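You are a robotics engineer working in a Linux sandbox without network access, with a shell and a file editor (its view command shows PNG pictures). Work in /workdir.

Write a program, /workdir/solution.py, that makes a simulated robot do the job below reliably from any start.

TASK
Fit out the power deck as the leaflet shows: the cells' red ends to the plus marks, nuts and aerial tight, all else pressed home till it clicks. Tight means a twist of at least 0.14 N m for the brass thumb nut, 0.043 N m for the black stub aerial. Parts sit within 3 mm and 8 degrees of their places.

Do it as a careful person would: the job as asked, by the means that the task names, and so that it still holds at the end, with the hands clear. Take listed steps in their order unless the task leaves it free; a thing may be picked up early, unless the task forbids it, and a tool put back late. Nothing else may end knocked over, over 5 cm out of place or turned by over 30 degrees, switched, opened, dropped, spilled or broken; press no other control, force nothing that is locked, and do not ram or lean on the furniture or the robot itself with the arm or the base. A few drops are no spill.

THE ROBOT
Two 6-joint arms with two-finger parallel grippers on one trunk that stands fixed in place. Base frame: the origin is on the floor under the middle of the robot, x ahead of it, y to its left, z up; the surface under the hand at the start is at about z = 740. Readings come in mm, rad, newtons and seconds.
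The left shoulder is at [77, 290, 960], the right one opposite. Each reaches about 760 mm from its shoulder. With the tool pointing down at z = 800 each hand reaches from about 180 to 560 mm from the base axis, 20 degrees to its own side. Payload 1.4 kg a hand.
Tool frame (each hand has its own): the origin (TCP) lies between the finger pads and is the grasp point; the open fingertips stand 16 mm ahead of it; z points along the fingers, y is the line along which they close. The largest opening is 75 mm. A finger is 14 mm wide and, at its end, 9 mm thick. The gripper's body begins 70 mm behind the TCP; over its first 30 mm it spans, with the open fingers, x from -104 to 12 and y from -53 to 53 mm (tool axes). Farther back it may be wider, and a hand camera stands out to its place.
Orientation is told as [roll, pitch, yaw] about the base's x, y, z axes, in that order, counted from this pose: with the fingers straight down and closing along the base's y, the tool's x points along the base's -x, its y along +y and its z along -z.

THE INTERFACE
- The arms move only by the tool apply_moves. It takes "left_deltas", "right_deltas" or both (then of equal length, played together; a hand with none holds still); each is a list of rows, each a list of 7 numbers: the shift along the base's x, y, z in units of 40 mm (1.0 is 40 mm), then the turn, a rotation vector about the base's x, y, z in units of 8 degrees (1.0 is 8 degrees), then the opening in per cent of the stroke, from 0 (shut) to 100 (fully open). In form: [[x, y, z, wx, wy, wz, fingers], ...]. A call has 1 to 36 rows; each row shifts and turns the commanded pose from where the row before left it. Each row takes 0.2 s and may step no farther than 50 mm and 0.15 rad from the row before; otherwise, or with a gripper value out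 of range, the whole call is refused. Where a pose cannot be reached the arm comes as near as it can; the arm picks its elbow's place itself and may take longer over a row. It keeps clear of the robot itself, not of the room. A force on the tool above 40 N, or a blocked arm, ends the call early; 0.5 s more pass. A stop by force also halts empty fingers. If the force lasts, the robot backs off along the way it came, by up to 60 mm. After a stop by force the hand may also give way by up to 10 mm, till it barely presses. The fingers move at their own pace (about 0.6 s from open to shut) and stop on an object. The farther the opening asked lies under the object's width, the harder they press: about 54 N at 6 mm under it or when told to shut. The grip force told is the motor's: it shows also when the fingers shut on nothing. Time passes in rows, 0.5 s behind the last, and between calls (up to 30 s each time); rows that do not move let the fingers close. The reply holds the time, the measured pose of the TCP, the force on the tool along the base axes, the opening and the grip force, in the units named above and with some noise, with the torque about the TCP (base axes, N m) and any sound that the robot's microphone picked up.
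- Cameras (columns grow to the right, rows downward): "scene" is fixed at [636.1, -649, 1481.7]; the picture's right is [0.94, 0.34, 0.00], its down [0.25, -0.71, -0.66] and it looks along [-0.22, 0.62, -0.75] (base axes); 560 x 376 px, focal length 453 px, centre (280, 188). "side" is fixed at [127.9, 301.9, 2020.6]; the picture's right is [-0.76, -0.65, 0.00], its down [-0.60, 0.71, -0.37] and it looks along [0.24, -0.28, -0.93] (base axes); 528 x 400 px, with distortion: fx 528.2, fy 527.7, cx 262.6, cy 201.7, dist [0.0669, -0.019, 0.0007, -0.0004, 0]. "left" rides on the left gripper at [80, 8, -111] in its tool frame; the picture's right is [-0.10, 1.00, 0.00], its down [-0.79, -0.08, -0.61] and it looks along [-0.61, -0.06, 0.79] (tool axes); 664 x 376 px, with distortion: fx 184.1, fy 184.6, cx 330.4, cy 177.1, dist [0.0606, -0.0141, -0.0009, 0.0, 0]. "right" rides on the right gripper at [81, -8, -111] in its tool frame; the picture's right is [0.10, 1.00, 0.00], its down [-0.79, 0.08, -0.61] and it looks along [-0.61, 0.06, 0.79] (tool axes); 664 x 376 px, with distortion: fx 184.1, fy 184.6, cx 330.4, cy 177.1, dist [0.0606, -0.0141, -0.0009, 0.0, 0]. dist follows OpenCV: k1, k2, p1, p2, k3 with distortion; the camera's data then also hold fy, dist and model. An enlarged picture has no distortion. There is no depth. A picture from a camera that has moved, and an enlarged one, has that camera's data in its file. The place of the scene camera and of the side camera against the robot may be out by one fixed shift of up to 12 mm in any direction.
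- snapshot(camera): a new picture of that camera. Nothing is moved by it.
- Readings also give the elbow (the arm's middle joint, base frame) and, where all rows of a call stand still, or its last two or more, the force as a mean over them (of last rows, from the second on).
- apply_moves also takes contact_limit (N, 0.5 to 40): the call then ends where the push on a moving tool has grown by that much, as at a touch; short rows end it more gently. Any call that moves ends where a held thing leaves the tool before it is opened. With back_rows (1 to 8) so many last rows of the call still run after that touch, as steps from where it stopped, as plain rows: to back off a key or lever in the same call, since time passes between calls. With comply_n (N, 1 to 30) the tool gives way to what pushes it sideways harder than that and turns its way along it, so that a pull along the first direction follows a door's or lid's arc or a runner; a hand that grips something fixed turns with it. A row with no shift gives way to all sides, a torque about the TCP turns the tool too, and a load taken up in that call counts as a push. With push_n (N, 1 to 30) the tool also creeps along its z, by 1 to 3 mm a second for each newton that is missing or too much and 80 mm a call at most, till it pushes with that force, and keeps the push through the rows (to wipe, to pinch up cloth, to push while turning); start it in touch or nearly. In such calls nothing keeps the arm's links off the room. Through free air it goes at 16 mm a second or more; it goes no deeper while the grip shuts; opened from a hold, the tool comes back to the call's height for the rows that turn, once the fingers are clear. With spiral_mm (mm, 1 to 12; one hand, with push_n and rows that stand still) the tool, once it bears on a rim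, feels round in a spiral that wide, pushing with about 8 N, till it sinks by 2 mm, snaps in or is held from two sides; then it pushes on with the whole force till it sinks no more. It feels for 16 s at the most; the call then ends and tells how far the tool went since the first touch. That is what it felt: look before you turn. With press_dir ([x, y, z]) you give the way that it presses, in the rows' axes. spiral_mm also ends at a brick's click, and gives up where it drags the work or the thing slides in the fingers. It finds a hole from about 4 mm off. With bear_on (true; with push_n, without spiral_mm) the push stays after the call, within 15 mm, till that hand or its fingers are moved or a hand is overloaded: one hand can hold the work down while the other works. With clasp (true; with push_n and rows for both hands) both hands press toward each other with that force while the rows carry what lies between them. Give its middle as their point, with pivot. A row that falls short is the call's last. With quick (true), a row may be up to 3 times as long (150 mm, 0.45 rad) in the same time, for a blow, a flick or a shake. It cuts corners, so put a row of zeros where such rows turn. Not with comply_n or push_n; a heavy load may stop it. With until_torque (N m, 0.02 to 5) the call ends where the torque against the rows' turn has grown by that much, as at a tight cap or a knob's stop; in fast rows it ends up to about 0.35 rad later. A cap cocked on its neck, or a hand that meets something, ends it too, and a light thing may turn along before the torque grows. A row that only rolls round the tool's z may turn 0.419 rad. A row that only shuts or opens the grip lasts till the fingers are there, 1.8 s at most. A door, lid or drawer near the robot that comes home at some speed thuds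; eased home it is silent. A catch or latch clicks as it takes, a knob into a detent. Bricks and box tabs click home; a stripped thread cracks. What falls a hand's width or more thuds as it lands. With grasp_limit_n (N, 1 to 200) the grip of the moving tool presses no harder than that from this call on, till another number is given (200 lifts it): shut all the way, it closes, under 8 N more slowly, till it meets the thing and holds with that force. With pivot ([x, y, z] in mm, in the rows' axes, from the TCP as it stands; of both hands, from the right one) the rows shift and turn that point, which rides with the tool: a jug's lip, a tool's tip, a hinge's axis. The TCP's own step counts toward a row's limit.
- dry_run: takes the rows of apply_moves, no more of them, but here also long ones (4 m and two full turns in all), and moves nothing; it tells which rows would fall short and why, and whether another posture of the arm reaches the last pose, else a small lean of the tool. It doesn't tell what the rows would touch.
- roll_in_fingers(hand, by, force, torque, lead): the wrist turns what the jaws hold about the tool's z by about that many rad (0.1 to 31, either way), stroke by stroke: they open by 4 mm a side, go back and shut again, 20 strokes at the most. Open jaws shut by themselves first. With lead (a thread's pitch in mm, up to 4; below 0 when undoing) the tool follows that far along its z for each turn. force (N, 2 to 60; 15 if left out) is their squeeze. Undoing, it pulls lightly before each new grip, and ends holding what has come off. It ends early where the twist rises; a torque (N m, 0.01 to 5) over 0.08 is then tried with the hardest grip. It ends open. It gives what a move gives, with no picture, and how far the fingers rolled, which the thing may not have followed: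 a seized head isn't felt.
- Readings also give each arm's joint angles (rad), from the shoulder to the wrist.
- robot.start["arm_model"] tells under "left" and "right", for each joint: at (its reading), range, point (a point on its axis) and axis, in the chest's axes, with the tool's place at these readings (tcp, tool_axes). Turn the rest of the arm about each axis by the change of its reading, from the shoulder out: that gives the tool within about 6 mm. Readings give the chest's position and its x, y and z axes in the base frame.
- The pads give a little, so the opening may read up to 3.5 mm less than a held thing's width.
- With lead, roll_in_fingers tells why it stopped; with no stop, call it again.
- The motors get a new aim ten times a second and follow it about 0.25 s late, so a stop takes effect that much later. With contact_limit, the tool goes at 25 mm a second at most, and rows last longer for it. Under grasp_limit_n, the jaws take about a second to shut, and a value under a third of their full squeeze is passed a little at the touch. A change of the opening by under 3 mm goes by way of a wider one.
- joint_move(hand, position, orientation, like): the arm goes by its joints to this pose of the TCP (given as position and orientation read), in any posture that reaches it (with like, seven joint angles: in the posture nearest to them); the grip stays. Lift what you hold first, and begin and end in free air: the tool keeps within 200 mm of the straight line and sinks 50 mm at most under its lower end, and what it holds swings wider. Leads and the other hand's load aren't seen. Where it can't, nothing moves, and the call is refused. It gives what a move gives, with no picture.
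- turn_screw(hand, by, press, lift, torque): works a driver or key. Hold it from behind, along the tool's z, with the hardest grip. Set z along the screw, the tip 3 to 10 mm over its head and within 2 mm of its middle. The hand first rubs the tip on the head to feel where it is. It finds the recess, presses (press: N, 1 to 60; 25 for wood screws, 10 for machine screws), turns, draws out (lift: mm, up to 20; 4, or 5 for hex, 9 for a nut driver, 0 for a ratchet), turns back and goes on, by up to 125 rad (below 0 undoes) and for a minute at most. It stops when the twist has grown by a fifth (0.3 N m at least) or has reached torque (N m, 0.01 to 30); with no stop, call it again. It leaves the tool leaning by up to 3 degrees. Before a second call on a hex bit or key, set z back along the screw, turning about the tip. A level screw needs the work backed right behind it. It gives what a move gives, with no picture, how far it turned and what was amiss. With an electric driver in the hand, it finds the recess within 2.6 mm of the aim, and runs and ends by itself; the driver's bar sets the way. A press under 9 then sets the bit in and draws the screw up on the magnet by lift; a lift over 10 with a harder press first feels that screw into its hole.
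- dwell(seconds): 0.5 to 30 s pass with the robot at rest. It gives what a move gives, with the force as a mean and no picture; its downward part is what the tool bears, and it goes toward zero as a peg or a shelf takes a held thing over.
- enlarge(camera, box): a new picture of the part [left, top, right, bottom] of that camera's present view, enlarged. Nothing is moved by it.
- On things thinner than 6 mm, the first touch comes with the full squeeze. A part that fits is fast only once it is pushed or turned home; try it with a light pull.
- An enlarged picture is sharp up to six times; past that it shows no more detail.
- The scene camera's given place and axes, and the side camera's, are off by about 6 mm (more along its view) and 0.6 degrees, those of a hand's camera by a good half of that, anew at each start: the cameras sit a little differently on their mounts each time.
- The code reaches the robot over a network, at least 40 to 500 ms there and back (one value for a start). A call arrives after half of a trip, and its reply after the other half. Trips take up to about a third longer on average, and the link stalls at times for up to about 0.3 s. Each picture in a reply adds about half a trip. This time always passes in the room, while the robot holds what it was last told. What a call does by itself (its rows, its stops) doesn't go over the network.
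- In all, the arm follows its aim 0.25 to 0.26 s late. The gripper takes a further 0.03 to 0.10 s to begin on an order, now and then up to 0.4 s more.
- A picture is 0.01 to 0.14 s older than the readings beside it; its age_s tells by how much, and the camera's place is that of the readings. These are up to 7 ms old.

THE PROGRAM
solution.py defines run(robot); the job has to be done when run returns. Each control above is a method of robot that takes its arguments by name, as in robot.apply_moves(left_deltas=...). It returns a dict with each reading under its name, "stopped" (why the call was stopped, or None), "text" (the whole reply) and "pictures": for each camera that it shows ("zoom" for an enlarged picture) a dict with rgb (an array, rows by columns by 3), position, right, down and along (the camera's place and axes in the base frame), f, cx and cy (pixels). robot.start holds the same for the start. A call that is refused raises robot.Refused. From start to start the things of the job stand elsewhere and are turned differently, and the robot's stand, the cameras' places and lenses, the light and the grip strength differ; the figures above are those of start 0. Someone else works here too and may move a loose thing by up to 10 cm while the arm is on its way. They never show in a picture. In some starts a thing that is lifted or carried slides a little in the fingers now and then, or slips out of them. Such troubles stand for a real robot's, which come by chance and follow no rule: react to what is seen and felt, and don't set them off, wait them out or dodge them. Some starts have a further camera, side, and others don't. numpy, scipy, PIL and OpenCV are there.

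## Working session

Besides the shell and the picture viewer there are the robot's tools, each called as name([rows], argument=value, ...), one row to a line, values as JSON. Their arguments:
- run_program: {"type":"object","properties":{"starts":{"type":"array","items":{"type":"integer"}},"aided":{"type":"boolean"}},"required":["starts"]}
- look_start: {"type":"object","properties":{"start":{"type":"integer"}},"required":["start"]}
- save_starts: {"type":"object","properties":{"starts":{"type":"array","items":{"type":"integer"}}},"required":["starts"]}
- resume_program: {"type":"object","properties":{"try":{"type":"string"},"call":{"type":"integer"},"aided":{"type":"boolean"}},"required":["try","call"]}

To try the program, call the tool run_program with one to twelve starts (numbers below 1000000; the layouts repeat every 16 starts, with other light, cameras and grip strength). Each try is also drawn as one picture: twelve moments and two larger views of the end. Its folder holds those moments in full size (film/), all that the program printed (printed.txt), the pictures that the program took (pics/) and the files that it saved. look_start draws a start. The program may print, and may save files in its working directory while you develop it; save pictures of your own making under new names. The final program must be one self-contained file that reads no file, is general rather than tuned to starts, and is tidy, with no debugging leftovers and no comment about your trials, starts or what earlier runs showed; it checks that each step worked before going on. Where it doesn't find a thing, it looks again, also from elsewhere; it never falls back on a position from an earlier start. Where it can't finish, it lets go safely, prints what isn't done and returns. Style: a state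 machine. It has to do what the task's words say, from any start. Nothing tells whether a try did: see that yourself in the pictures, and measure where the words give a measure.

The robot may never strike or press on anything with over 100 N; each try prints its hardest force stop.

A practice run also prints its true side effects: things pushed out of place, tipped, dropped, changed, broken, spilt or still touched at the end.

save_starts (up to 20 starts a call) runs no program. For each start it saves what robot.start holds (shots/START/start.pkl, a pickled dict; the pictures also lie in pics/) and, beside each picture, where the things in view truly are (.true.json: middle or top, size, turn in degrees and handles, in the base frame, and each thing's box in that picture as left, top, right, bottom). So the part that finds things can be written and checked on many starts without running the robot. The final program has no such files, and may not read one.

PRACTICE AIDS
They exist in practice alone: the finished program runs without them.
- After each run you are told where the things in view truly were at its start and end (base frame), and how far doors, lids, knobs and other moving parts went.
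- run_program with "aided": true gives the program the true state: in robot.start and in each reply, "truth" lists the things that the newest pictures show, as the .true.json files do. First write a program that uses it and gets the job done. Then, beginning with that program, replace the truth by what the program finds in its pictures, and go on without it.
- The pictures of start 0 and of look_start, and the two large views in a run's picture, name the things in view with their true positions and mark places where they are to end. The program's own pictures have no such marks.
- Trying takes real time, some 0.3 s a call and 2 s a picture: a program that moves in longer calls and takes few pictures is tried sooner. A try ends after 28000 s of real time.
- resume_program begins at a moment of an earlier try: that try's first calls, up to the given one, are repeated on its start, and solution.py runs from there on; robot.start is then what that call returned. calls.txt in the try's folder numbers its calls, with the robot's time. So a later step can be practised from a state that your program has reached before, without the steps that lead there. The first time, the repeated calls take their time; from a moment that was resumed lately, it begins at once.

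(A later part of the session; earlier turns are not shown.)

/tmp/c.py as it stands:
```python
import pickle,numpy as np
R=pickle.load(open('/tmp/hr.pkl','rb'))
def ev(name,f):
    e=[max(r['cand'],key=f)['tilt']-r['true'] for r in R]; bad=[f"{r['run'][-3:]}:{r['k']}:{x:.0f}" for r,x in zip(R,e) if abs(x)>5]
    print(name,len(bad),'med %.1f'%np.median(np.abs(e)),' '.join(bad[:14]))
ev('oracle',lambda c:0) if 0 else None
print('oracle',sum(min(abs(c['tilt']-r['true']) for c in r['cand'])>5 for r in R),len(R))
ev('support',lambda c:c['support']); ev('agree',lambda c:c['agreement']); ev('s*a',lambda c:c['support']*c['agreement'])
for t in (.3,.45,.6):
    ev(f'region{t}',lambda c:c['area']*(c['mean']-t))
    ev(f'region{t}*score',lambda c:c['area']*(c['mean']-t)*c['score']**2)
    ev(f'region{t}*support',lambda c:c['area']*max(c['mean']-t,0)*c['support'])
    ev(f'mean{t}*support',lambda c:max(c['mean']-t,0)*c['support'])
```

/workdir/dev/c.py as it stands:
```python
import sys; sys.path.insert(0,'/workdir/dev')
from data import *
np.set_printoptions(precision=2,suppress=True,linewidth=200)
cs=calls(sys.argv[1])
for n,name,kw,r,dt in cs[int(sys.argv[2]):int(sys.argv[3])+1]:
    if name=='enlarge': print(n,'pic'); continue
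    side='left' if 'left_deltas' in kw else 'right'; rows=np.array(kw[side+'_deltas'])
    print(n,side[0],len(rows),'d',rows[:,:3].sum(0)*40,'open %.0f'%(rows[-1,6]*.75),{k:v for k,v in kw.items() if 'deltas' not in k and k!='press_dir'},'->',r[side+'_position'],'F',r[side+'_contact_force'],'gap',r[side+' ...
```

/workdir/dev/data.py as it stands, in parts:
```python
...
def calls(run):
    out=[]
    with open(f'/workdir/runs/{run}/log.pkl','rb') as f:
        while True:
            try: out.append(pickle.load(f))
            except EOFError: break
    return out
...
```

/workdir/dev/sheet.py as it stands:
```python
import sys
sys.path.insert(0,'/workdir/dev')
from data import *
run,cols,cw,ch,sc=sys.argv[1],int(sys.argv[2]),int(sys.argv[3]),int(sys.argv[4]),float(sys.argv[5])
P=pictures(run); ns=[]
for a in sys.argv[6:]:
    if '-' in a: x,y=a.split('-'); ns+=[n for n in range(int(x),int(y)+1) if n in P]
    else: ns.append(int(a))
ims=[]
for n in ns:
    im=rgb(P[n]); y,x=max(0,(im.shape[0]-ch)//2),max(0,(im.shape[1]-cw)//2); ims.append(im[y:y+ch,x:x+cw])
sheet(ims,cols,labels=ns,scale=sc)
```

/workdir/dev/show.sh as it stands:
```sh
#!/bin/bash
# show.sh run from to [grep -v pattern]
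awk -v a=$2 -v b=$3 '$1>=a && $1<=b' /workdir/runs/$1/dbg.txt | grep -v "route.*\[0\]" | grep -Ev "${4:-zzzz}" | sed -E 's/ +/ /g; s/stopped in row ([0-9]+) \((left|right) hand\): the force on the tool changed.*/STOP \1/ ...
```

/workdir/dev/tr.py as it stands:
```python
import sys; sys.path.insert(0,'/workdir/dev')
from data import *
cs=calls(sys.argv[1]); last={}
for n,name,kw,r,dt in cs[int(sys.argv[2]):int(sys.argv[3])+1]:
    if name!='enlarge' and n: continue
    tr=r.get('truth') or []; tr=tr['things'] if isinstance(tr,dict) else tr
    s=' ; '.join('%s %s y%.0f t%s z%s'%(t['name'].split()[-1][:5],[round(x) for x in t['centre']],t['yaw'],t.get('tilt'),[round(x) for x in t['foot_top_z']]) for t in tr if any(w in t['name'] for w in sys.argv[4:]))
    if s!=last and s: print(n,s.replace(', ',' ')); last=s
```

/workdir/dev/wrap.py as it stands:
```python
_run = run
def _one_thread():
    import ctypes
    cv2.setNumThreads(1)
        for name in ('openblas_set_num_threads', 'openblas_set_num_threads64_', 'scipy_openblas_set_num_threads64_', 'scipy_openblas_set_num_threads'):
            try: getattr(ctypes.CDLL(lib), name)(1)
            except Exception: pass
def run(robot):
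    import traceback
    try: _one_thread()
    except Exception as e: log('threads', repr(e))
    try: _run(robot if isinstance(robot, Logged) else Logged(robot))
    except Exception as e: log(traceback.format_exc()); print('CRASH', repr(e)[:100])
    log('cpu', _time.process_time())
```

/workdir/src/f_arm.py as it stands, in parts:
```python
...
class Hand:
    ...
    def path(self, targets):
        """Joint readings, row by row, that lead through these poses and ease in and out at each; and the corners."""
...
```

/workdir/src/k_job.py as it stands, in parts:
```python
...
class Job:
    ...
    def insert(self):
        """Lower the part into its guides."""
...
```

```bash
cd /workdir; for a in "133 1215 1245" "135 1178 1235"; do set -- $a; echo "--- $1"; W=170 dev/show.sh 023_start$1 $2 $3 'zzz' | grep -v "sight\|route\|  push\| push \| align\|==" | awk '!/tighten/ || (++n%6==1)' | head -24; python3 dev/tr.py 023_start$1 $(($2-40)) 1330 relay aerial receiver | cut -c1-160 ; echo; done; python3 dev/c.py 023_start133 1219 1234 | cut -c1-170
```

```text
--- 133
1215 said pop
1218 result aerial 0.79 [0.25 0.24 1.59] [ 0.13 -0.21 -0.26] False
1225 stroke 0 30 twist 0.126 T [-0.03 -0.03 0.14] F [1.3 0.2 1.9] [0.13 1.01 0.18] 12.9
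1229 stroke 1 30 twist 0.035 T [-0.05 0. 0.03] F [1. 0.4 2.3] [-0.28 0.44 0.91] 13.2
1231 said pop
1233 stroke 2 30 twist 0.055 T [ 0.04 -0.01 0.06] F [ 0.3 -0.6 0.9] [-0.32 0.2 0.55] 13.4
1237 stroke 3 30 twist 0.081 T [ 0.01 -0.03 0.01] F [1.3 1. 0.7] [-0.7 0.03 0.48] 13.6
1241 stroke 4 30 twist 0.244 T [0. 0.03 0.23] F [1.8 1.9 1.4] [0.39 0.01 0.56] 13.3
1245 tighten twist 0.107 0.08 T [ 0. -0.02 0.17] F [-1.9 -1.4 2.1]
1182 relay [381 -30 772] y88 t7 z[759 786] ; recei [347 10 760] y-90 t0 z[749 770] ; aeria [561 -152 771] y161 t0 z[740 802]
1195 relay [381 -30 772] y88 t7 z[759 786] ; recei [347 10 760] y-90 t0 z[749 770] ; aeria [347 18 817] y75 t0 z[786 848]
1201 relay [381 -30 772] y88 t7 z[759 786] ; recei [347 10 760] y-90 t0 z[749 770] ; aeria [346 18 795] y75 t0 z[764 826]
1205 relay [381 -30 772] y88 t7 z[759 786] ; recei [347 10 760] y-90 t0 z[749 770] ; aeria [347 2 804] y75 t0 z[773 835]
1207 relay [381 -30 772] y88 t7 z[759 786] ; recei [347 10 760] y-90 t0 z[749 770] ; aeria [346 1 803] y75 t0 z[772 834]
1218 relay [382 -30 772] y88 t7 z[759 786] ; recei [347 10 759] y-90 t0 z[749 770] ; aeria [347 1 798] y-36 t0 z[767 829]
1277 relay [391 -28 774] y86 t64 z[760 788] ; recei [347 10 761] y-92 t0 z[750 771] ; aeria [347 1 796] y58 t0 z[765 827]
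1289 relay [391 -28 774] y86 t64 z[760 788] ; recei [347 10 760] y-92 t0 z[749 770] ; aeria [347 1 795] y58 t0 z[764 826]
1305 relay [391 -27 774] y86 t64 z[760 788] ; recei [347 10 760] y-92 t0 z[749 770] ; aeria [347 1 795] y58 t0 z[764 826]

--- 135
1178 said pop
1179 at [0.23 0.09 2.71] [ 0.15 0.12 -0.03] F [-0.3 0. 4.1] lag [-0.38 1.22 -1.83]
1180 span 29 14
1181 first [-1.1 0.4 2.92] [0.8 0.3 5.1] [-0.05 0. 0.06]
1185 result aerial 0.8 [-0.28 -0.1 2.43] [ 0.13 -0.05 -0.84] False
1194 stroke 0 30 twist 0.203 T [-0.16 0.01 0.19] F [1.8 1. 3.4] [-0.05 0.48 -0.14] 13.3
1198 tighten twist 0.043 -0.03 T [-0.02 0.04 0.01] F [-0.1 -1.4 0. ]
1204 tighten twist 0.061 -0.01 T [0.01 0. 0.04] F [-1.5 -1.2 -0.1]
1210 tighten twist 0.052 -0.04 T [ 0.01 0.01 -0.01] F [2.2 2.2 0.9]
1216 tighten twist 0.083 -0.01 T [-0.01 -0.04 0.02] F [-0.4 -1.2 -0.1]
1222 said pop
1222 tighten twist 0.034 -0.02 T [-0.03 -0.03 0.04] F [2. 0.4 1.6]
1230 stroke 1 30 twist 0.071 T [-0.01 -0.01 0.05] F [ 1.5 -1. 2.7] [0.47 0.91 0.89] 13.8
1234 stroke 2 30 twist 0.066 T [0.01 0.03 0.03] F [ 1.8 -0.1 1.8] [ 0.58 -0.02 -0.2 ] 12.6
1146 relay [382 -28 772] y90 t2 z[759 785] ; recei [347 10 760] y-91 t0 z[749 770] ; aeria [551 -116 771] y-156 t0 z[740 802]
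1161 relay [382 -28 772] y90 t2 z[759 785] ; recei [347 10 760] y-91 t0 z[749 770] ; aeria [347 15 815] y-26 t0 z[784 846]
1170 relay [382 -28 772] y90 t2 z[759 785] ; recei [347 10 760] y-91 t0 z[749 770] ; aeria [346 18 795] y-26 t0 z[764 826]
1174 relay [382 -28 772] y90 t2 z[759 785] ; recei [347 10 760] y-91 t0 z[749 770] ; aeria [347 1 804] y-26 t0 z[773 835]
1185 relay [382 -28 772] y90 t2 z[759 785] ; recei [347 10 759] y-91 t0 z[749 770] ; aeria [347 1 798] y-138 t0 z[767 829]
1247 relay [376 -35 776] y110 t49 z[759 794] ; recei [347 10 761] y-92 t0 z[750 771] ; aeria [347 1 796] y-27 t0 z[765 827]
1258 relay [376 -35 776] y110 t49 z[759 794] ; recei [347 10 760] y-92 t0 z[749 770] ; aeria [347 1 795] y-27 t0 z[764 826]
1275 relay [376 -36 776] y110 t49 z[759 794] ; recei [347 10 760] y-92 t0 z[749 770] ; aeria [347 1 795] y-27 t0 z[764 826]

1219 r 26 d [-4.02 -1.09  0.15] open 21 {} -> [343.1, 3.5, 855.2] F [-1.3, -0.4, 0.8] gap 21.1 0.1  
1220 pic
1221 r 8 d [ -0.85   1.77 -64.05] open 21 {} -> [342.9, 4.9, 791.9] F [-0.1, -0.1, -0.1] gap 21.1 0.1  
1222 r 1 d [0. 0. 0.] open 21 {'grasp_limit_n': 200} -> [342.9, 4.9, 791.7] F [-0.4, 0.5, 0.9] gap 21.1 0.0  
1223 r 15 d [ 1.66 -2.14  0.18] open 21 {} -> [342.9, 3.2, 790.3] F [0.1, 0.1, -0.3] gap 21.1 0.0  
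1224 r 1 d [0. 0. 0.] open 0 {'grasp_limit_n': 30} -> [342.9, 3.5, 790.9] F [-1.4, 0.1, -0.3] gap 12.9 29.8  
1225 r 29 d [ 2.87  2.52 -1.52] open 0 {} -> [346.5, 4.9, 790.0] F [1.3, 0.2, 1.9] gap 12.9 30.3  
1226 r 1 d [0. 0. 0.] open 21 {'grasp_limit_n': 200} -> [346.6, 5.4, 789.4] F [-0.2, 1.2, 0.6] gap 21.1 0.0  
1227 r 29 d [-1.88 -3.15  1.65] open 21 {} -> [343.7, 2.9, 789.7] F [0.8, 1.7, -0.9] gap 21.1 0.0  
1228 r 1 d [0. 0. 0.] open 0 {'grasp_limit_n': 30} -> [344.1, 3.1, 790.4] F [0.4, 0.1, 0.8] gap 13.5 29.7  
1229 r 29 d [ 1.88  3.09 -1.52] open 0 {} -> [346.9, 5.4, 789.4] F [1.0, 0.4, 2.3] gap 13.2 30.3  
1230 r 1 d [0. 0. 0.] open 21 {'grasp_limit_n': 200} -> [347.7, 6.3, 789.7] F [-0.2, -0.7, 0.2] gap 21.3 0.0  
1231 r 29 d [-2.12 -2.92  1.53] open 21 {} -> [343.5, 2.4, 790.4] F [1.4, 3.4, -1.0] gap 21.3 0.1  pop
1232 r 1 d [0. 0. 0.] open 0 {'grasp_limit_n': 30} -> [343.8, 2.7, 790.7] F [1.1, 0.8, 1.5] gap 13.4 29.5  
1233 r 29 d [ 2.06  2.87 -1.6 ] open 0 {} -> [346.9, 5.6, 789.7] F [0.3, -0.6, 0.9] gap 13.4 28.9  
1234 r 1 d [0. 0. 0.] open 21 {'grasp_limit_n': 200} -> [347.0, 6.0, 789.7] F [0.3, 0.7, 0.3] gap 20.2 0.0  
```

```bash
cd /workdir; python3 dev/tr.py 023_start134 500 540 cell clamp driver charger fuse | cut -c1-420; python3 dev/c.py 023_start134 512 527 | cut -c1-170; echo; W=170 dev/show.sh 023_start137 519 554 'zzz' | grep -v "sight\|route\|  push\| push \| align\|==" | cut -c1-170; python3 dev/tr.py 023_start137 460 556 driver | cut -c1-200; echo; python3 dev/c.py 023_start140 1082 1091 | cut -c1-220
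```

```text
506 cell [347 -44 763] y-90 t4 z[753 773] ; cell [313 -44 763] y-90 t1 z[753 772] ; clamp [330 -22 778] y-90 t0 z[772 783] ; drive [363 -141 769] y91 t0 z[759 779] ; drive [363 -111 769] y-90 t0 z[759 779] ; modul [363 -182 767] y-90 t0 z[759 775] ; fuse [593 -170 743] y-29 t90 z[740 746] ; fuse [237 -94 743] y-137 t90 z[740 746]
526 cell [348 -44 763] y-90 t4 z[753 773] ; cell [314 -44 763] y-90 t1 z[753 772] ; clamp [331 -23 778] y-90 t0 z[772 783] ; drive [363 -142 769] y91 t0 z[759 779] ; drive [363 -112 769] y-90 t0 z[759 779] ; modul [364 -182 767] y-90 t0 z[759 775] ; fuse [593 -170 743] y-29 t90 z[740 746] ; fuse [329 -299 762] y-100 t91 z[759 765]
535 cell [348 -44 763] y-90 t4 z[753 773] ; cell [314 -44 763] y-90 t1 z[753 772] ; clamp [331 -23 778] y-90 t0 z[772 783] ; drive [363 -142 769] y91 t0 z[759 779] ; drive [363 -112 769] y-90 t0 z[759 779] ; modul [364 -182 767] y-90 t0 z[759 775] ; fuse [593 -170 743] y-29 t90 z[740 746] ; fuse [330 -299 743] y126 t90 z[740 746]
512 l 29 d [ -3.04 545.9  205.09] open 30 {} -> [227.4, 445.4, 999.6] F [-0.6, -0.4, -1.0] gap 30.3 0.1  
513 r 18 d [ -23.55  342.11 -209.88] open 30 {} -> [229.4, -84.8, 793.2] F [-0.2, 0.0, 0.1] gap 30.0 0.1  
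514 pic
515 r 3 d [ -2.92  -0.58 -21.35] open 30 {} -> [227.1, -84.7, 771.2] F [-0.7, -0.8, 1.0] gap 30.0 0.0  
516 r 1 d [-0.63  0.33 -0.33] open 30 {} -> [226.4, -84.3, 771.0] F [0.9, -0.2, 1.3] gap 30.0 0.1  
517 r 1 d [-0.66 -0.24 -3.91] open 30 {} -> [225.4, -84.6, 766.6] F [-0.2, -0.8, 0.0] gap 30.0 0.0  
518 r 1 d [-0.43 -0.25 -3.92] open 30 {} -> [225.1, -84.0, 763.0] F [-0.2, 0.1, 0.7] gap 30.0 0.0  
519 r 1 d [-0.39 -0.6  -3.92] open 30 {} -> [224.7, -84.8, 759.6] F [0.2, 0.0, 0.6] gap 30.0 0.0  
520 r 1 d [-0.04 -0.21 -1.07] open 30 {} -> [224.8, -84.7, 758.4] F [-0.6, 0.6, 0.8] gap 30.0 0.1  
521 r 1 d [-0.   -0.16 -2.98] open 30 {} -> [224.4, -85.3, 756.1] F [0.9, 0.3, 7.4] gap 30.0 0.0  
522 r 1 d [ 0.56 -0.07  3.2 ] open 30 {} -> [224.4, -85.2, 757.0] F [0.7, 0.7, -1.6] gap 30.0 0.0  
523 r 1 d [0. 0. 0.] open 0 {'grasp_limit_n': 200} -> [222.7, -85.1, 757.4] F [0.2, 1.0, 0.2] gap 17.6 60.5  pop
524 r 3 d [ 0.11 -0.32 25.13] open 0 {} -> [223.7, -86.2, 781.1] F [-0.7, 0.7, -0.8] gap 17.6 60.0  
525 r 27 d [ 105.04 -214.16   -7.11] open 0 {} -> [328.4, -299.4, 776.3] F [-1.9, -0.3, 1.1] gap 17.6 59.8  
526 pic
527 r 2 d [ -0.09   1.12 -12.36] open 0 {} -> [328.6, -298.9, 764.6] F [0.3, -0.7, 0.8] gap 17.6 60.2  

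519 result driver 0.91 [-0.14 -0.05 1.86] [ 0.15 -3.62 -0.01] True
521 observe right [110. -90. -9.] [('arming link', 0.88)]
523 observe right [40. 0. -9.] [('relay', 0.96), ('driver', 0.46)]
525 observe right [186.07 63.87 1.75] [('relay', 0.98), ('red fuse', 0.95), ('aerial', 0.92), ('aerial', 0.34)]
527 observe right [ 45. -10. -9.] [('relay', 0.96), ('driver', 0.65)]
529 observe right [185.67 64.47 1.27] [('relay', 1.0), ('red fuse', 0.98), ('aerial', 0.92), ('relay', 0.42), ('driver', 0.33)]
531 observe right [ 58.83 137.39 7.43] [('relay', 1.0), ('aerial', 0.85)]
533 observe right [200. 35. -9.] [('red fuse', 1.0), ('driver', 0.92)]
535 observe right [185.01 64.24 1.07] [('red fuse', 1.0), ('relay', 0.96), ('aerial', 0.91), ('relay', 0.57)]
537 observe right [185. 65. -9.] [('relay', 0.99), ('driver', 0.47)]
539 observe right [105. -40. -9.] [('arming link', 0.81)]
541 observe right [50. 5. -9.] [('relay', 0.98), ('driver', 0.38)]
543 observe right [183.57 65.94 -0.26] [('relay', 1.0), ('red fuse', 0.97), ('aerial', 0.92), ('driver', 0.53), ('relay', 0.31)]
545 observe right [55. 5. -9.] [('relay', 0.96), ('driver', 0.42)]
547 observe right [180.31 63.31 1.12] [('relay', 1.0), ('red fuse', 0.98), ('aerial', 0.91), ('driver', 0.57), ('relay', 0.35)]
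549 observe right [182.22 63.67 0.85] [('relay', 0.98), ('aerial', 0.87), ('driver', 0.61)]
549 plan driver right tilt 15.0 cost 1.23 seat [-14. 14. 1.7] width 13.9 [-3.78 -0. 28.6 ] 0.3 
551 close 0.32 0.67 [ 1.25 1.69 0.95 3.59 -0.57 4.43] lowest 1.16
553 observe right [185.32 63.65 3.27] [('relay', 0.98), ('aerial', 0.88), ('driver', 0.39)]
553 GIVE UP many tries
468 drive [350 -331 750] y-83 t0 z[740 760] ; drive [286 -220 750] y-59 t0 z[740 760]
472 drive [444 -295 750] y-82 t0 z[740 760] ; drive [286 -220 750] y-59 t0 z[740 760]
485 drive [444 -295 750] y-82 t0 z[740 760] ; drive [414 -113 791] y-90 t1 z[781 801]
487 drive [444 -295 750] y-82 t0 z[740 760] ; drive [414 -113 781] y-90 t1 z[771 791]
489 drive [444 -295 750] y-82 t0 z[740 760] ; drive [413 -111 791] y-90 t6 z[779 802]
491 drive [444 -295 750] y-82 t0 z[740 760] ; drive [413 -113 781] y-90 t6 z[770 792]
507 drive [444 -295 750] y-82 t0 z[740 760] ; drive [413 -112 770] y-90 t0 z[760 780]
519 drive [444 -295 750] y-82 t0 z[740 760] ; drive [413 -112 769] y-90 t0 z[759 779]

1082 l 1 d [-0.67 -0.38  1.13] open 0 {} -> [350.4, 208.1, 792.4] F [1.5, 0.0, -0.1] gap 12.7 32.6  
1083 l 1 d [0. 0. 0.] open 20 {'grasp_limit_n': 200} -> [350.2, 208.5, 792.8] F [0.6, -0.5, -1.0] gap 19.7 0.1  
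1084 l 10 d [ 0.14  0.23 61.11] open 20 {} -> [349.3, 207.5, 853.6] F [0.5, -0.3, -0.5] gap 19.7 0.0  
1085 pic
1086 l 15 d [-12.13  12.39 -59.58] open 8 {} -> [346.3, 215.5, 831.2] F [-0.4, 1.3, 5.4] gap 7.2 0.1 stopped in row 15 (left hand): the force on the tool passed its limit  
1087 l 1 d [-0.06  0.04  0.62] open 8 {} -> [346.4, 216.0, 831.7] F [0.0, 0.4, 3.3] gap 7.2 0.0  
1088 l 1 d [0. 0. 0.] open 12 {'grasp_limit_n': 200} -> [345.6, 215.9, 831.8] F [-1.7, -0.8, 0.4] gap 11.8 0.1  
1089 l 3 d [-0.    0.09 14.99] open 12 {} -> [344.4, 216.1, 846.0] F [-1.6, 1.0, -1.7] gap 11.8 0.0  
1090 pic
1091 l 20 d [ 28.88 -32.78 -35.09] open 8 {} -> [373.2, 183.9, 813.6] F [0.0, 0.0, 1.1] gap 7.9 0.1  
```

```bash
cd /workdir; W=200 dev/show.sh 023_start138 100 200 'zzz' | grep -v "sight\|route\|  push\| push \| align\|==" | cut -c1-170; python3 dev/tr.py 023_start138 90 380 nut | cut -c1-200
```

```text
101 pick miss [ 0.02 0.56 -0.05] touch False False gap 20.3 [-0.05 0.24 0.36]
103 said stopped in row 13 (left hand): the held thing left the tool; the commanded pose is now the 
103 TROUBLE Slip('a part slipped out of the fingers')
106 observe left [-15. -0. -9.] [('thumb nut', 0.87), ('thumb nut', 0.63)]
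108 observe left [-56.08 -45.82 8.23] [('thumb nut', 0.71), ('thumb nut', 0.58)]
108 plan thumb nut left tilt 15.0 cost 4.79 seat None width 22.2 [-1.99 -0. 29.04] 0.3 
110 close 0.23 0.49 [ 1.22 -0.09 5.92 -1.07 -1.99 12.2 ] lowest 13.49
112 observe left [-52.89 -44.83 8.23] [('thumb nut', 0.51), ('thumb nut', 0.6), ('relay', 0.31)]
112 plan thumb nut right tilt 0.0 cost 0.38 seat [98. 0. 9.7] width 22.2 [ 0. -0. 28.] 0.3 
115 close 0.04 0.32 [22.32 -9. 7.11 0.88 0.44 -1.43] lowest 7.06
118 observe right [ 29.77 -119.66 0.09] [('thumb nut', 0.64)]
118 plan thumb nut left tilt 0.0 cost 1.29 seat [-6. 0. 9.7] width 22.2 [-0. 0. 28.] 0.3 
121 close 0.04 0.32 [16.84 17.44 5.76 -1.28 1.48 -6.5 ] lowest 5.6
124 observe left [ 29.77 -119.6 0.07] [('thumb nut', 0.62), ('thumb nut', 0.34)]
124 plan thumb nut right tilt 0.0 cost 14.53 seat None width 22.18 [ 0. -0. 1.77] 0.3 rough
127 close 0.53 0.85 [-0.52 -0.35 0.13 1.52 -0.68 -4.12] lowest 7.92
135 pick miss [-0.03 -0.74 -0.5 ] touch False False gap 20.9 [-0.07 -0.24 0.19]
139 held 0.57 0.82 [-0.47 0.08 -0.74 0.13 0.28 -0.02] 20.9 False
144 down -0.89
149 observe right [216.06 198.68 -1.21] [('thumb nut', 0.91), ('clamp', 0.91), ('aerial', 0.88), ('arming link', 0.8)]
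149 plan thumb nut right tilt 0.0 cost 12.69 seat None width 22.24 [ 0. -0. 1.77] 0.3 rough
151 close 0.73 0.87 [-1.22 -0.13 0.89 -1.29 -0.29 -2.16] lowest 0.74
158 pick miss [-0.34 -0.12 -0.41] touch False False gap 20.1 [-0.3 -0.08 0.01]
161 held 0.53 0.8 [-0.37 0.04 0.75 -0.23 0.67 0.01] 20.1 False
166 down -0.16
171 observe right [215.97 200.39 -0.44] [('thumb nut', 0.94), ('clamp', 0.91), ('aerial', 0.89), ('arming link', 0.78)]
171 plan thumb nut right tilt 0.0 cost 12.69 seat None width 22.24 [-0. 0. 1.77] 0.3 rough
173 close 0.69 0.84 [-0.83 0.42 0.37 -0.26 -0.02 -0.86] lowest 0.45
179 pick miss [-0. 0.32 0.8 ] touch False False gap 20.2 [-1.05 -0.4 0.19]
182 held 0.55 0.79 [ 0.18 0.03 0.36 -0.05 0.6 -0.01] 20.2 False
186 down -0.52
191 observe right [215.92 199.52 -0.85] [('clamp', 0.9), ('aerial', 0.88), ('thumb nut', 0.78), ('arming link', 0.75)]
191 plan thumb nut right tilt 15.0 cost 3.99 seat None width 22.2 [-7.99 0. 27.54] 0.3 
193 close 0.25 0.47 [ 0.66 -0.34 -2.46 0.39 -0.81 -0.68] lowest -2.45
195 observe right [215.23 200.58 0.45] [('clamp', 0.91), ('aerial', 0.89), ('arming link', 0.79), ('thumb nut', 0.54)]
197 observe right [215. 200. -9.] [('clamp', 0.91), ('aerial', 0.9), ('thumb nut', 0.61), ('arming link', 0.81)]
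199 observe right [214.99 200.63 -0.28] [('thumb nut', 0.66), ('clamp', 0.91), ('aerial', 0.91), ('arming link', 0.77)]
199 plan thumb nut right tilt 0.0 cost 12.73 seat None width 22.23 [ 0. -0. 1.77] 0.3 rough
91 nut [210 -40 749] y-157 t0 z[740 758] ; nut [219 200 749] y-18 t0 z[740 758]
106 nut [210 -40 749] y-157 t0 z[740 758] ; nut [283 46 758] y-53 t180 z[749 767]
139 nut [210 -40 749] y-157 t0 z[740 758] ; nut [527 -225 768] y113 t179 z[759 777]
149 nut [210 -40 749] y-157 t0 z[740 758] ; nut [528 -225 749] y113 t180 z[740 758]
161 nut [210 -40 749] y-157 t0 z[740 758] ; nut [527 -224 765] y129 t180 z[756 774]
182 nut [210 -40 749] y-157 t0 z[740 758] ; nut [527 -225 766] y142 t180 z[757 775]
191 nut [210 -40 749] y-157 t0 z[740 758] ; nut [529 -225 749] y142 t180 z[740 758]
213 nut [210 -40 749] y-157 t0 z[740 758] ; nut [324 -186 766] y-21 t179 z[757 776]
222 nut [210 -40 749] y-157 t0 z[740 758] ; nut [324 -186 749] y-21 t180 z[740 758]
235 nut [210 -40 749] y-157 t0 z[740 758] ; nut [507 -166 772] y-83 t180 z[763 781]
```

```bash
cd /workdir; cat dev/pl.py dev/st.py | head -90; cat dev/x_run.py dev/t3.py dev/var.py dev/wrap.py dev/log.py; W=200 dev/show.sh 023_start140 1085 1087 'zzz'; grep "^108[56] " runs/023_start140/dbg.txt | grep route
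```

```text
# pl.py run call : replan from a saved 'plan' state
exec(open('/workdir/dev/st.py').read()); import time, os
for a in sys.argv[1:]:
    run,call=a.split(':'); job=job_at(run,int(call),'plan'); job.part.felt_rise=None
    job.part.tries=1; job.part.mishaps=job.part.mishaps[:int(os.environ.get('M',0))] if 'os' in globals() else []
    t=time.time(); print(job.thing.middle, job.thing.pose[2,:3]); job.plan(); m=job.move
    if m: 
        tool=m.start@m.grasp.tool; print('   tool z',tool[:3,2],'y',tool[:3,1],'margin',m.hand.model.margin(tool),'goal',m.goal[:3,3],'open',m.grasp.opening,'gcost',round(m.grasp.cost,2),'%.1fs'%(time.time()-t))
import sys,glob,pickle; sys.path.insert(0,'/workdir/dev')
from data import *
for f in sorted(glob.glob('/workdir/src/[a-z]_*.py')): exec(compile(open(f).read(),f,'exec'))
exec(open('/workdir/dev/log.py').read()); exec(open('/workdir/dev/x_run.py').read())
def log(*a):
    if VERBOSE and not (isinstance(a[0],str) and a[0]=='sight'): print(*a)
VERBOSE=True
def states(run):
    out=[]
    with open(f'/workdir/runs/{run}/states.pkl','rb') as f:
        while True:
            try: out.append(pickle.load(f))
            except EOFError: break
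    return out
def job_at(run,call,name=None):
    s=[s for s in states(run) if s[0]<=call and name in (None,s[1])][-1]; print('state',s[:3])
    return _load(None,s[3])[0]
def picture_at(run,n,balance=1.0,P={}):
    if run not in P: P[run]=pictures(run)
    m=dict(P[run][n]['meta']); m['rgb']=rgb(P[run][n]); return Picture(m,balance)
def overlay(p,items,name='/workdir/pics/m.png',scale=1.5):
    im=cv2.resize(p.rgb.clip(0,255).astype(np.uint8),None,fx=scale,fy=scale,interpolation=cv2.INTER_CUBIC)
    for k,(shape,where) in enumerate(items):
        o=Outline(p,shape,where)
        if len(o):
            for x,y in (o.project(where)[1]+.5)*scale: cv2.circle(im,(int(x),int(y)),0,[(255,0,255),(0,255,0),(255,255,0)][k%3],1)
    if name: cv2.imwrite(name,im[:,:,::-1])
    return im
# dev driver: logs states, keeps a pickled job for resume_program
import io as _io, os as _os, zlib as _zlib, base64 as _b64
_SEATS = list(SEATS)
class _P(_pickle.Pickler):
    def persistent_id(s, o):
        if isinstance(o, Logged): return ('robot',)
        if isinstance(o, Kind): return ('kind', o.name)
        if isinstance(o, Shape): return ('shape',)
        if isinstance(o, Seat): return ('seat', _SEATS.index(o))
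        if isinstance(o, Posture): return ('none',)
        if isinstance(o, type) and o.__module__ == __name__: return ('class', o.__name__)
        if isinstance(o, np.ndarray) and o.dtype == np.uint8 and o.ndim == 3: return ('zeros', o.shape)
    def reducer_override(s, o):
        return NotImplemented
def _dump(job, state):
    b = _io.BytesIO(); places = job.bench.places; job.bench.places = None
    _P(b).dump((job, state.__name__)); job.bench.places = places
    with open('states.pkl', 'ab') as f: _pickle.dump((_R[0].n - 1, state.__name__, job.part and job.part.kind.name, _zlib.compress(b.getvalue())), f)
def _load(robot, blob):
    kinds = {k.name: k for k in globals().values() if isinstance(k, Kind)}
    class U(_pickle.Unpickler):
        def persistent_load(s, p):
            return robot if p[0] == 'robot' else _SEATS[p[1]] if p[0] == 'seat' else kinds[p[1]] if p[0] == 'kind' else globals()[p[1]] if p[0] == 'class' else np.zeros(p[1], np.uint8) if p[0] == 'zeros' else None
    job, name = U(_io.BytesIO(_zlib.decompress(blob))).load()
    job.bench.places = Bench(job.bench.deck).places; job.bench.set_fitted(None, None)
    if not hasattr(job.bench, 'mat'): job.bench.mat = np.zeros_like(job.bench.seen)
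    fresh = Job.__new__(Job); fresh.__dict__.update(_fresh(robot, job)); fresh.__dict__.update({k: v for k, v in job.__dict__.items() if k != 'postures'})
    return fresh, name
def _fresh(robot, job):
    global Hand
    H = Hand; Hand = lambda *a: None
    try: return Job(robot).__dict__
    finally: Hand = H
RESUME = None
def _begin(robot):
    if RESUME is None:
        job = Job(robot); return job, job.find_deck
    job, name = _load(robot, _b64.b64decode(RESUME)); return job, getattr(job, name)
def run(robot):
    job, state = _begin(robot)
    if hasattr(job, 'setup'): job.setup(robot)
    while state:
        name = getattr(state, '__name__', 'recover')
        if job.bench and name not in ('survey', 'recover'): _dump(job, state)
        if name == 'choose': log('== choose  t', max(h.time for h in job.hands), 'cpu', round(_time.process_time()))
        try: state = state()
        except (Trouble, robot.Refused) as trouble: state = functools.partial(job.recover, trouble)
        except Exception as e:
            import traceback; log(traceback.format_exc()); print('CRASH', repr(e)[:80]); job.troubles += 10; state = functools.partial(job.recover, e)
    log('END', job.failure, [s.kind.name for s in job.empty_seats], 'ear', job.ear.clicks, job.ear.pops); print('END', job.failure, len(job.empty_seats))
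# experiment: subsets and variants by start number, skip a part on failure, time limit
import re as _re
def setup(self, robot):
    global START, T0, ONLY, SKIPPED, LIMIT, TRIES
    START=int(_re.findall(r'start(\d+)',_os.getcwd())[-1]) if 'start' in _os.getcwd() else int(_re.findall(r'(\d+)',_os.getcwd())[-1])
    T0=_time.time(); SKIPPED=[]; ONLY=KINDS; LIMIT=3300; TRIES=6
    variant(START); log('variant',START,_os.getcwd(),[k.name for k in ONLY],PIVOT_GRIP,AERIAL.thread.starting_grip)
Job.setup=setup
Job.empty_seats=property(lambda j:[s for s in SEATS if (not j.bench or s not in j.bench.fitted) and s.kind in ONLY and s not in SKIPPED and _time.time()-T0<LIMIT])
def give_up(self,why):
    log('GIVE UP',why); print('skip:',why)
    if self.part is None or len(SKIPPED)>4: return None
    for h in self.hands:
        if h.held: h.held=None; h.grip(h.gap+8); h.shift([0,0,30])
    SKIPPED.append(self.part.seats[0]); self.part=self.move=None; self.troubles=0
    return self.choose
Job.give_up=give_up
def _limited(f,test):
    def g(self):
        if test(self.part) or _time.time()-T0>LIMIT+200: return self.give_up('many tries')
        return f(self)
    g.__name__=f.__name__; return g
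Job.plan=_limited(Job.plan,lambda p:p.tries>TRIES); Job.replan=_limited(Job.replan,lambda p:p.tries>TRIES+1); Job.search=_limited(Job.search,lambda p:p.searches>2)
_calibrate=Job.calibrate
def calibrate(self):
    state=_calibrate(self)
    if self.sought: self.sought={k:n for k,n in self.sought.items() if k in ONLY}
    return state
Job.calibrate=calibrate
def variant(n):
    global LIMIT, TRIES
    LIMIT=6000; TRIES=9
_run = run
def _one_thread():
    import ctypes
    cv2.setNumThreads(1)
        for name in ('openblas_set_num_threads', 'openblas_set_num_threads64_', 'scipy_openblas_set_num_threads64_', 'scipy_openblas_set_num_threads'):
            try: getattr(ctypes.CDLL(lib), name)(1)
            except Exception: pass
def run(robot):
    import traceback
    try: _one_thread()
    except Exception as e: log('threads', repr(e))
    try: _run(robot if isinstance(robot, Logged) else Logged(robot))
    except Exception as e: log(traceback.format_exc()); print('CRASH', repr(e)[:100])
    log('cpu', _time.process_time())


# ---- development only ----
import pickle as _pickle, time as _time
np.set_printoptions(precision=2, suppress=True, linewidth=200)
_LOG = None; _R = [None]
def log(*a):
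    global _LOG
    if _LOG is None: _LOG = open('dbg.txt', 'w', buffering=1)
    if a and isinstance(a[0], str) and a[0] == 'sight':
        _, h, fit, guess = a; d = difference(guess, fit.pose)
        if fit.count: d = motion_at(fit.pose[:3, :3] @ fit.outline.points.mean(0)) @ d
        a = ('sight', h.side, 'score %.2f' % fit.score, fit.count, d[:3], d[3:] / DEG)
    print(_R[0].n - 1 if _R[0] else '', *[round(x, 2) if isinstance(x, float) else x for x in a], file=_LOG)
def keep(tag, **things):
    with open('keep.pkl', 'ab') as f: _pickle.dump((_R[0].n - 1, tag, things), f)
class Logged:
    def __init__(self, robot):
        self._r = robot; self.Refused = robot.Refused; self.start = robot.start; self.log = []; self.n = 0
        self.f = open('log.pkl', 'wb'); _R[0] = self
        self._put('start', {}, robot.start, 0)
    def _put(self, name, kw, r, dt):
        r2 = dict(r); r2['pictures'] = {c: {k: v for k, v in p.items() if k != 'rgb'} for c, p in r.get('pictures', {}).items()}
        _pickle.dump((self.n, name, kw, r2, dt), self.f); self.f.flush(); self.n += 1
    def __getattr__(self, name):
        def call(**kw):
            t = _time.time()
            r = getattr(self._r, name)(**kw)
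            self._put(name, kw, r, _time.time() - t)
            return r
        return call
1085 sight left score 0.80 902 [ 0.1 -0.18 0.03] [-0.07 -0.06 -0.14]
1085 result aerial 0.79 [-0.19 -0.11 -0.84] [ 0.67 -0.04 0.09] True
1085 review receiver
1085 route left [16, 20, 25, 14, 21, 9, 25, 15]
1086 said stopped in row 15 (left hand): the force on the tool passed its limit at 42 N (the reading 
1086 TROUBLE Trouble('stopped in row 15 (left hand): the force on the tool passed its limit at 42 N (the readings are from after the stop); the commanded pose is now the measured one')
1085 route left [16, 20, 25, 14, 21, 9, 25, 15]
```

```bash
cd /workdir; python3 dev/sheet.py 023_start137 3 420 376 1.0 533 549 551
```

```text
(no output)
```

View /workdir/pics/m.png

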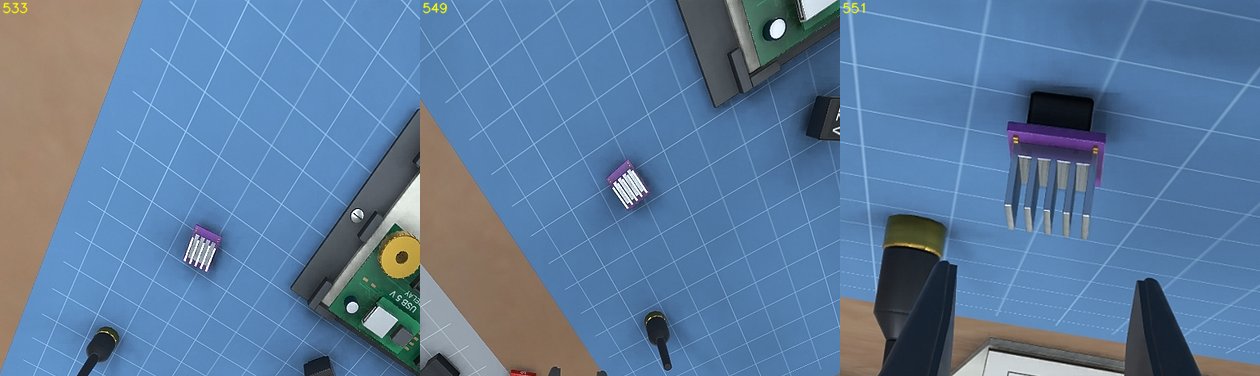

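```bash
cd /workdir; export OPENBLAS_NUM_THREADS=1; python3 - <<'E'
import sys,os,glob; sys.path.insert(0,'dev')
from data import *
for run in sorted(os.listdir('runs')):
    if run.startswith('023'):
        cs=calls(run); pic=[c[4] for c in cs if c[1]=='enlarge']; mv=[c[4] for c in cs if c[1]=='apply_moves']
        cpu=[l for l in open(f'runs/{run}/dbg.txt') if ' cpu ' in l][-1].split()[-1]
        import time
        print(run,len(pic),round(sum(pic)),len(mv),round(sum(mv)),'cpu',cpu,'T',[c[3].get('t') for c in cs if 't' in c[3]][-1], time.strftime('%H:%M',time.gmtime(os.path.getmtime(f'runs/{run}/dbg.txt'))))
E
M=0 python3 dev/pl.py 023_start133:504 023_start140:522 023_start138:149 2>&1 | tail -20
```

```text
023_start128 290 405 951 3266 cpu 954.44 T 2892.0 21:25
023_start129 146 214 732 2151 cpu 369.67 T 1682.5 20:42
023_start130 275 417 621 2528 cpu 1655.4 T 3054.2 21:28
023_start132 186 325 941 2966 cpu 531.34 T 2513.8 21:06
023_start133 210 325 1115 3121 cpu 709.07 T 2759.3 21:14
023_start134 256 379 928 3503 cpu 1048.57 T 2678.3 21:29
023_start135 257 387 1037 3110 cpu 738.34 T 2774.5 21:15
023_start137 216 405 895 3372 cpu 803.52 T 2652.3 21:21
023_start138 220 343 799 2406 cpu 735.95 T 2216.3 21:04
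023_start140 195 348 926 2874 cpu 553.98 T 2391.6 21:06
023_start141 164 248 865 2486 cpu 505.94 T 1984.9 20:57
023_start142 181 265 906 2593 cpu 527.47 T 2164.6 20:59
state (504, 'plan', 'driver')
[ 316.82 -139.44  750.42] [-0.  0. -1.]
plan driver right tilt 0.0 cost 12.55689467620688 seat None width 22.18459503888232 [ 0.   -0.    0.06] 0.3 rough
   tool z [-0. -0. -1.] y [-0.5   0.87  0.  ] margin 1.0064252309764175 goal [ 377.2  -142.46  759.9 ] open 33 gcost 1.5 15.3s
state (522, 'plan', 'driver')
[274.37 472.02 748.04] [1. 0. 0.]
plan driver left tilt 0.0 cost 12.747476443581743 seat None width 21.925132604528983 [ 9.95 -0.17 11.2 ] 0.3 rough
   tool z [ 0. -0. -1.] y [-1.  0. -0.] margin 0.8065880235411202 goal [364.31 417.64 748.  ] open 33 gcost 1.5 1.7s
state (149, 'plan', 'thumb nut')
[ 527.76 -254.06  748.73] [ 0.  0. -1.]
plan thumb nut right tilt 0.0 cost 12.687007091082089 seat None width 22.24250815857971 [-0.   -0.    1.77] 0.3 rough
   tool z [ 0. -0. -1.] y [ 0.97  0.26 -0.  ] margin 0.5451672676197798 goal [ 482.58 -173.79  757.72] open 33 gcost 1.5 8.4s
```

```bash
cd /workdir; sed -n 110,190p src/g_find.py; grep -n "def \|^class " src/d_vision.py src/c_shapes.py
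```

```text
    def __init__(self, picture, camera, deck, blockers, hidden):
        self.picture, self.camera, self.blockers, self.free = picture, camera, blockers, ~hidden
        self.cues = Cues(picture, 2, 16, hidden)
        red, green, blue = np.moveaxis(cv2.medianBlur(picture.rgb.clip(0, 255).astype(np.uint8), 7).astype(np.float32), 2, 0)
        light = red + green + blue + 1
        warmth, plain = (red - blue) / light, np.abs(green / light - 0.33) < 0.04
        table_or_mat = plain & (((warmth > 0.08) & (warmth < 0.28)) | ((warmth < -0.13) & (warmth > -0.28)))
        light /= np.median(light[table_or_mat]) if table_or_mat.mean() > 0.02 else 350
        pixels = np.mgrid[:picture.size[1], :picture.size[0]][::-1].transpose(1, 2, 0)
        in_front = apply(inv(deck), ground(picture, camera, pixels))[..., 1] < 220
        bare = (table_or_mat & (light > 0.45)) | (plain & (np.abs(warmth) < 0.13) & (light > 1.05) & in_front)
        _, labels, sizes, _ = cv2.connectedComponentsWithStats(bare.astype(np.uint8), connectivity=4)
        self.bare = bare & (sizes[labels, cv2.CC_STAT_AREA] > 2500)
        self.table, self.explained = self.bare & table_or_mat, self.bare | hidden
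        self.mat = self.table & self.free & (warmth < 0)

    def at(self, mask, points, border=0):
        """A mask's values where these points show; false outside the picture."""
        pixels = np.round(self.picture.pixels(apply(inv(self.camera), points))).astype(int)
        x, y = np.moveaxis(np.clip(pixels, 0, self.picture.size - 1), -1, 0)
        return self.picture.contains(pixels, border) & mask[y, x]

    def masks(self, shape, where):
        """The pixels of a shape and those of a narrow band round it, as flat indices."""
        inside = self.picture.covered([(shape, where, 0)]).astype(np.uint8)
        inner, outer = (cv2.dilate(inside, np.ones((2 * round(mm * self.picture.f / where[2, 3]) + 1,) * 2)) for mm in (2, 5))
        return np.flatnonzero(inside), np.flatnonzero(outer > inner)

    def explain(self, thing):
        self.explained |= self.picture.covered([thing.blocker(self.camera, 2.5)])

    def candidates(self, postures):
        """Rough matches of (kind, posture) pairs wherever the picture shows something not yet explained."""
        picture, found = self.picture, []
        step = self.cues.shrink * (2 * self.cues.reach + 1)
        busy = cv2.blur((~self.explained).astype(np.float32), (step + 10, step + 10))
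        for pixel in np.mgrid[step // 2:picture.size[0]:step, step // 3:picture.size[1]:step].reshape(2, -1).T:
            if busy[pixel[1], pixel[0]] < 0.01 or norm(ground(picture, self.camera, pixel) - self.camera[:3, 3]) > 800:
                continue
            for kind, posture in postures:
                score, where = posture.match(self.cues, self.camera, pixel)
                if score > 0.13:
                    found.append(Thing(kind, where, ON_TABLE, score))
        kept = []
        for thing in sorted(found, key=lambda thing: -thing.quality):
            rivals = [other for other in kept if norm(other.middle - thing.middle) < 0.8 * other.kind.radius]
            if not any(other.kind is thing.kind or other.quality > 3.5 * thing.quality for other in rivals):
                _, around = self.masks(thing.kind.shape, inv(self.camera) @ thing.pose)
                if len(around) and self.explained.flat[around].mean() > (0.1 if thing.quality > 0.35 else 0.45):
                    kept.append(thing)
        return kept

    def refined(self, candidate):
        """The match of a candidate; a middling one may have settled an edge off, and is searched for again."""
        match = Match(self, candidate)
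        if match.likeness < 0.4 or match.rate(self.explained) > 0.8:
            return match
        return max(match, Match(self, candidate, search=True), key=lambda match: match.rate(self.explained))

    def find(self, postures):
        """The things that the picture shows. Of near equals, the match that explains more edges gets the pixels."""
        matches, found = [self.refined(candidate) for candidate in self.candidates(postures)], []
        taken = np.zeros(self.free.size, bool)
        while matches:
            top = max(matches, key=lambda match: match.rate(self.explained)).thing
            if top.quality <= 0.3:
                break
            rivals = [match for match in matches if match.thing.quality > max(0.3, 0.6 * top.quality)
                      and norm(match.thing.middle - top.middle) < 0.6 * min(match.thing.kind.radius, top.kind.radius)]
            best = max(rivals, key=lambda match: match.thing.quality * max(1, match.fit.support))
            found.append(best.thing)
            if best.thing.quality > 0.5:
                self.explain(best.thing)
            taken[best.inside] |= best.thing.kind is not STAND
            matches = [m for m in matches if m is not best and m.likeness and taken[m.inside].mean() < 0.4]
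        return found
src/d_vision.py:7:class Picture:
src/d_vision.py:10:    def __init__(self, data, balance=1.0):
src/d_vision.py:18:    def pixels(self, points):
src/d_vision.py:22:    def rays(self, pixels):
src/d_vision.py:26:    def contains(self, pixels, border=0):
src/d_vision.py:29:    def painted(self, things):
src/d_vision.py:42:    def covered(self, things):
src/d_vision.py:45:    def sample(self, pixels):
src/d_vision.py:50:class Outline:
src/d_vision.py:53:    def __init__(self, picture, shape, where, blockers=(), most=900, border=3):
src/d_vision.py:69:    def __len__(self):
src/d_vision.py:72:    def project(self, where):
src/d_vision.py:82:def edge_candidates(picture, pixels, normals, reach, keep=3):
src/d_vision.py:96:def edge_jacobian(picture, seen, normals, pivot):
src/d_vision.py:103:def spread(axes, shift, turn):
src/d_vision.py:109:class Fit:
src/d_vision.py:112:    def __init__(self, picture, shape, guess, prior, information, blockers=(), reaches=(8, 4, 3), most=900):
src/d_vision.py:143:    def doubt(self, shift, turn):
src/d_vision.py:150:def colour_bins(rgb):
src/d_vision.py:154:def colour_density(rgb, blur):
src/d_vision.py:159:def appearances(colour, metal, glare=0.2, glare_level=50):
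src/d_vision.py:171:def disc(radius):
src/d_vision.py:175:def grown(mask, radius):
src/d_vision.py:179:def strange(picture, shape, where):
src/d_vision.py:188:class Cues:
src/d_vision.py:193:    def __init__(self, picture, shrink, reach, hidden=False):
src/d_vision.py:211:    def likeness(self, colours, rgb):
src/d_vision.py:216:    def gather(self, pixels, channels):
src/d_vision.py:221:    def edge_match(self, pixels, normals):
src/d_vision.py:226:    def colour_match(self, pixels, colours):
src/d_vision.py:230:def by_weight(weights, count):
src/d_vision.py:235:def swung(picture, where, shift):
src/d_vision.py:241:def search(picture, shape, guesses, radius, blockers=(), keep=3, shrink=2):
src/d_vision.py:259:def locate(picture, shape, guess, covariance, blockers=(), good=0.75):
src/d_vision.py:284:def white_balance(picture, shape, where):
src/d_vision.py:296:class Posture:
src/d_vision.py:299:    def __init__(self, shape, rest, turns):
src/d_vision.py:303:    def seen_from(self, elevation):
src/d_vision.py:322:    def match(self, cues, camera, pixel):
src/d_vision.py:340:def ground(picture, camera, pixels, z=TABLE_Z):
src/c_shapes.py:15:class Solid:
src/c_shapes.py:18:    def __init__(self, lower, upper, colour, rounding=0.0, smooth=False, trust=1.0, crease=0.4):
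src/c_shapes.py:25:    def placed(self, where):
src/c_shapes.py:28:    def normals(self):
src/c_shapes.py:37:    def faces(self):
src/c_shapes.py:42:def box(x, y, width, depth, z0, z1, colour, rounding=0.0, **look):
src/c_shapes.py:47:def cylinder(x, y, diameter, z0, z1, colour, rounding=0.0, top=None, sides=24, **look):
src/c_shapes.py:55:def socket(x, y, width, depth, z0, z1, colour, wall=2.5, lead=1.2, **look):
src/c_shapes.py:63:def patch(x, y, width, depth, z, colour, trust=1.0):
src/c_shapes.py:68:def spot(x, y, diameter, z, colour, trust=1.0):
src/c_shapes.py:73:class Shape:
src/c_shapes.py:76:    def __init__(self, solids, spacing=1.2, counts=None):
src/c_shapes.py:104:    def cloud(self):
src/c_shapes.py:110:    def edges_from(self, eye):
src/c_shapes.py:122:    def crossings(self, origins, directions, grow=0.0):
src/c_shapes.py:132:    def surface_from(self, eye, count):
src/c_shapes.py:141:    def hides(self, points, eye, grow=0.0):
src/c_shapes.py:145:    def distance(self, points):
```

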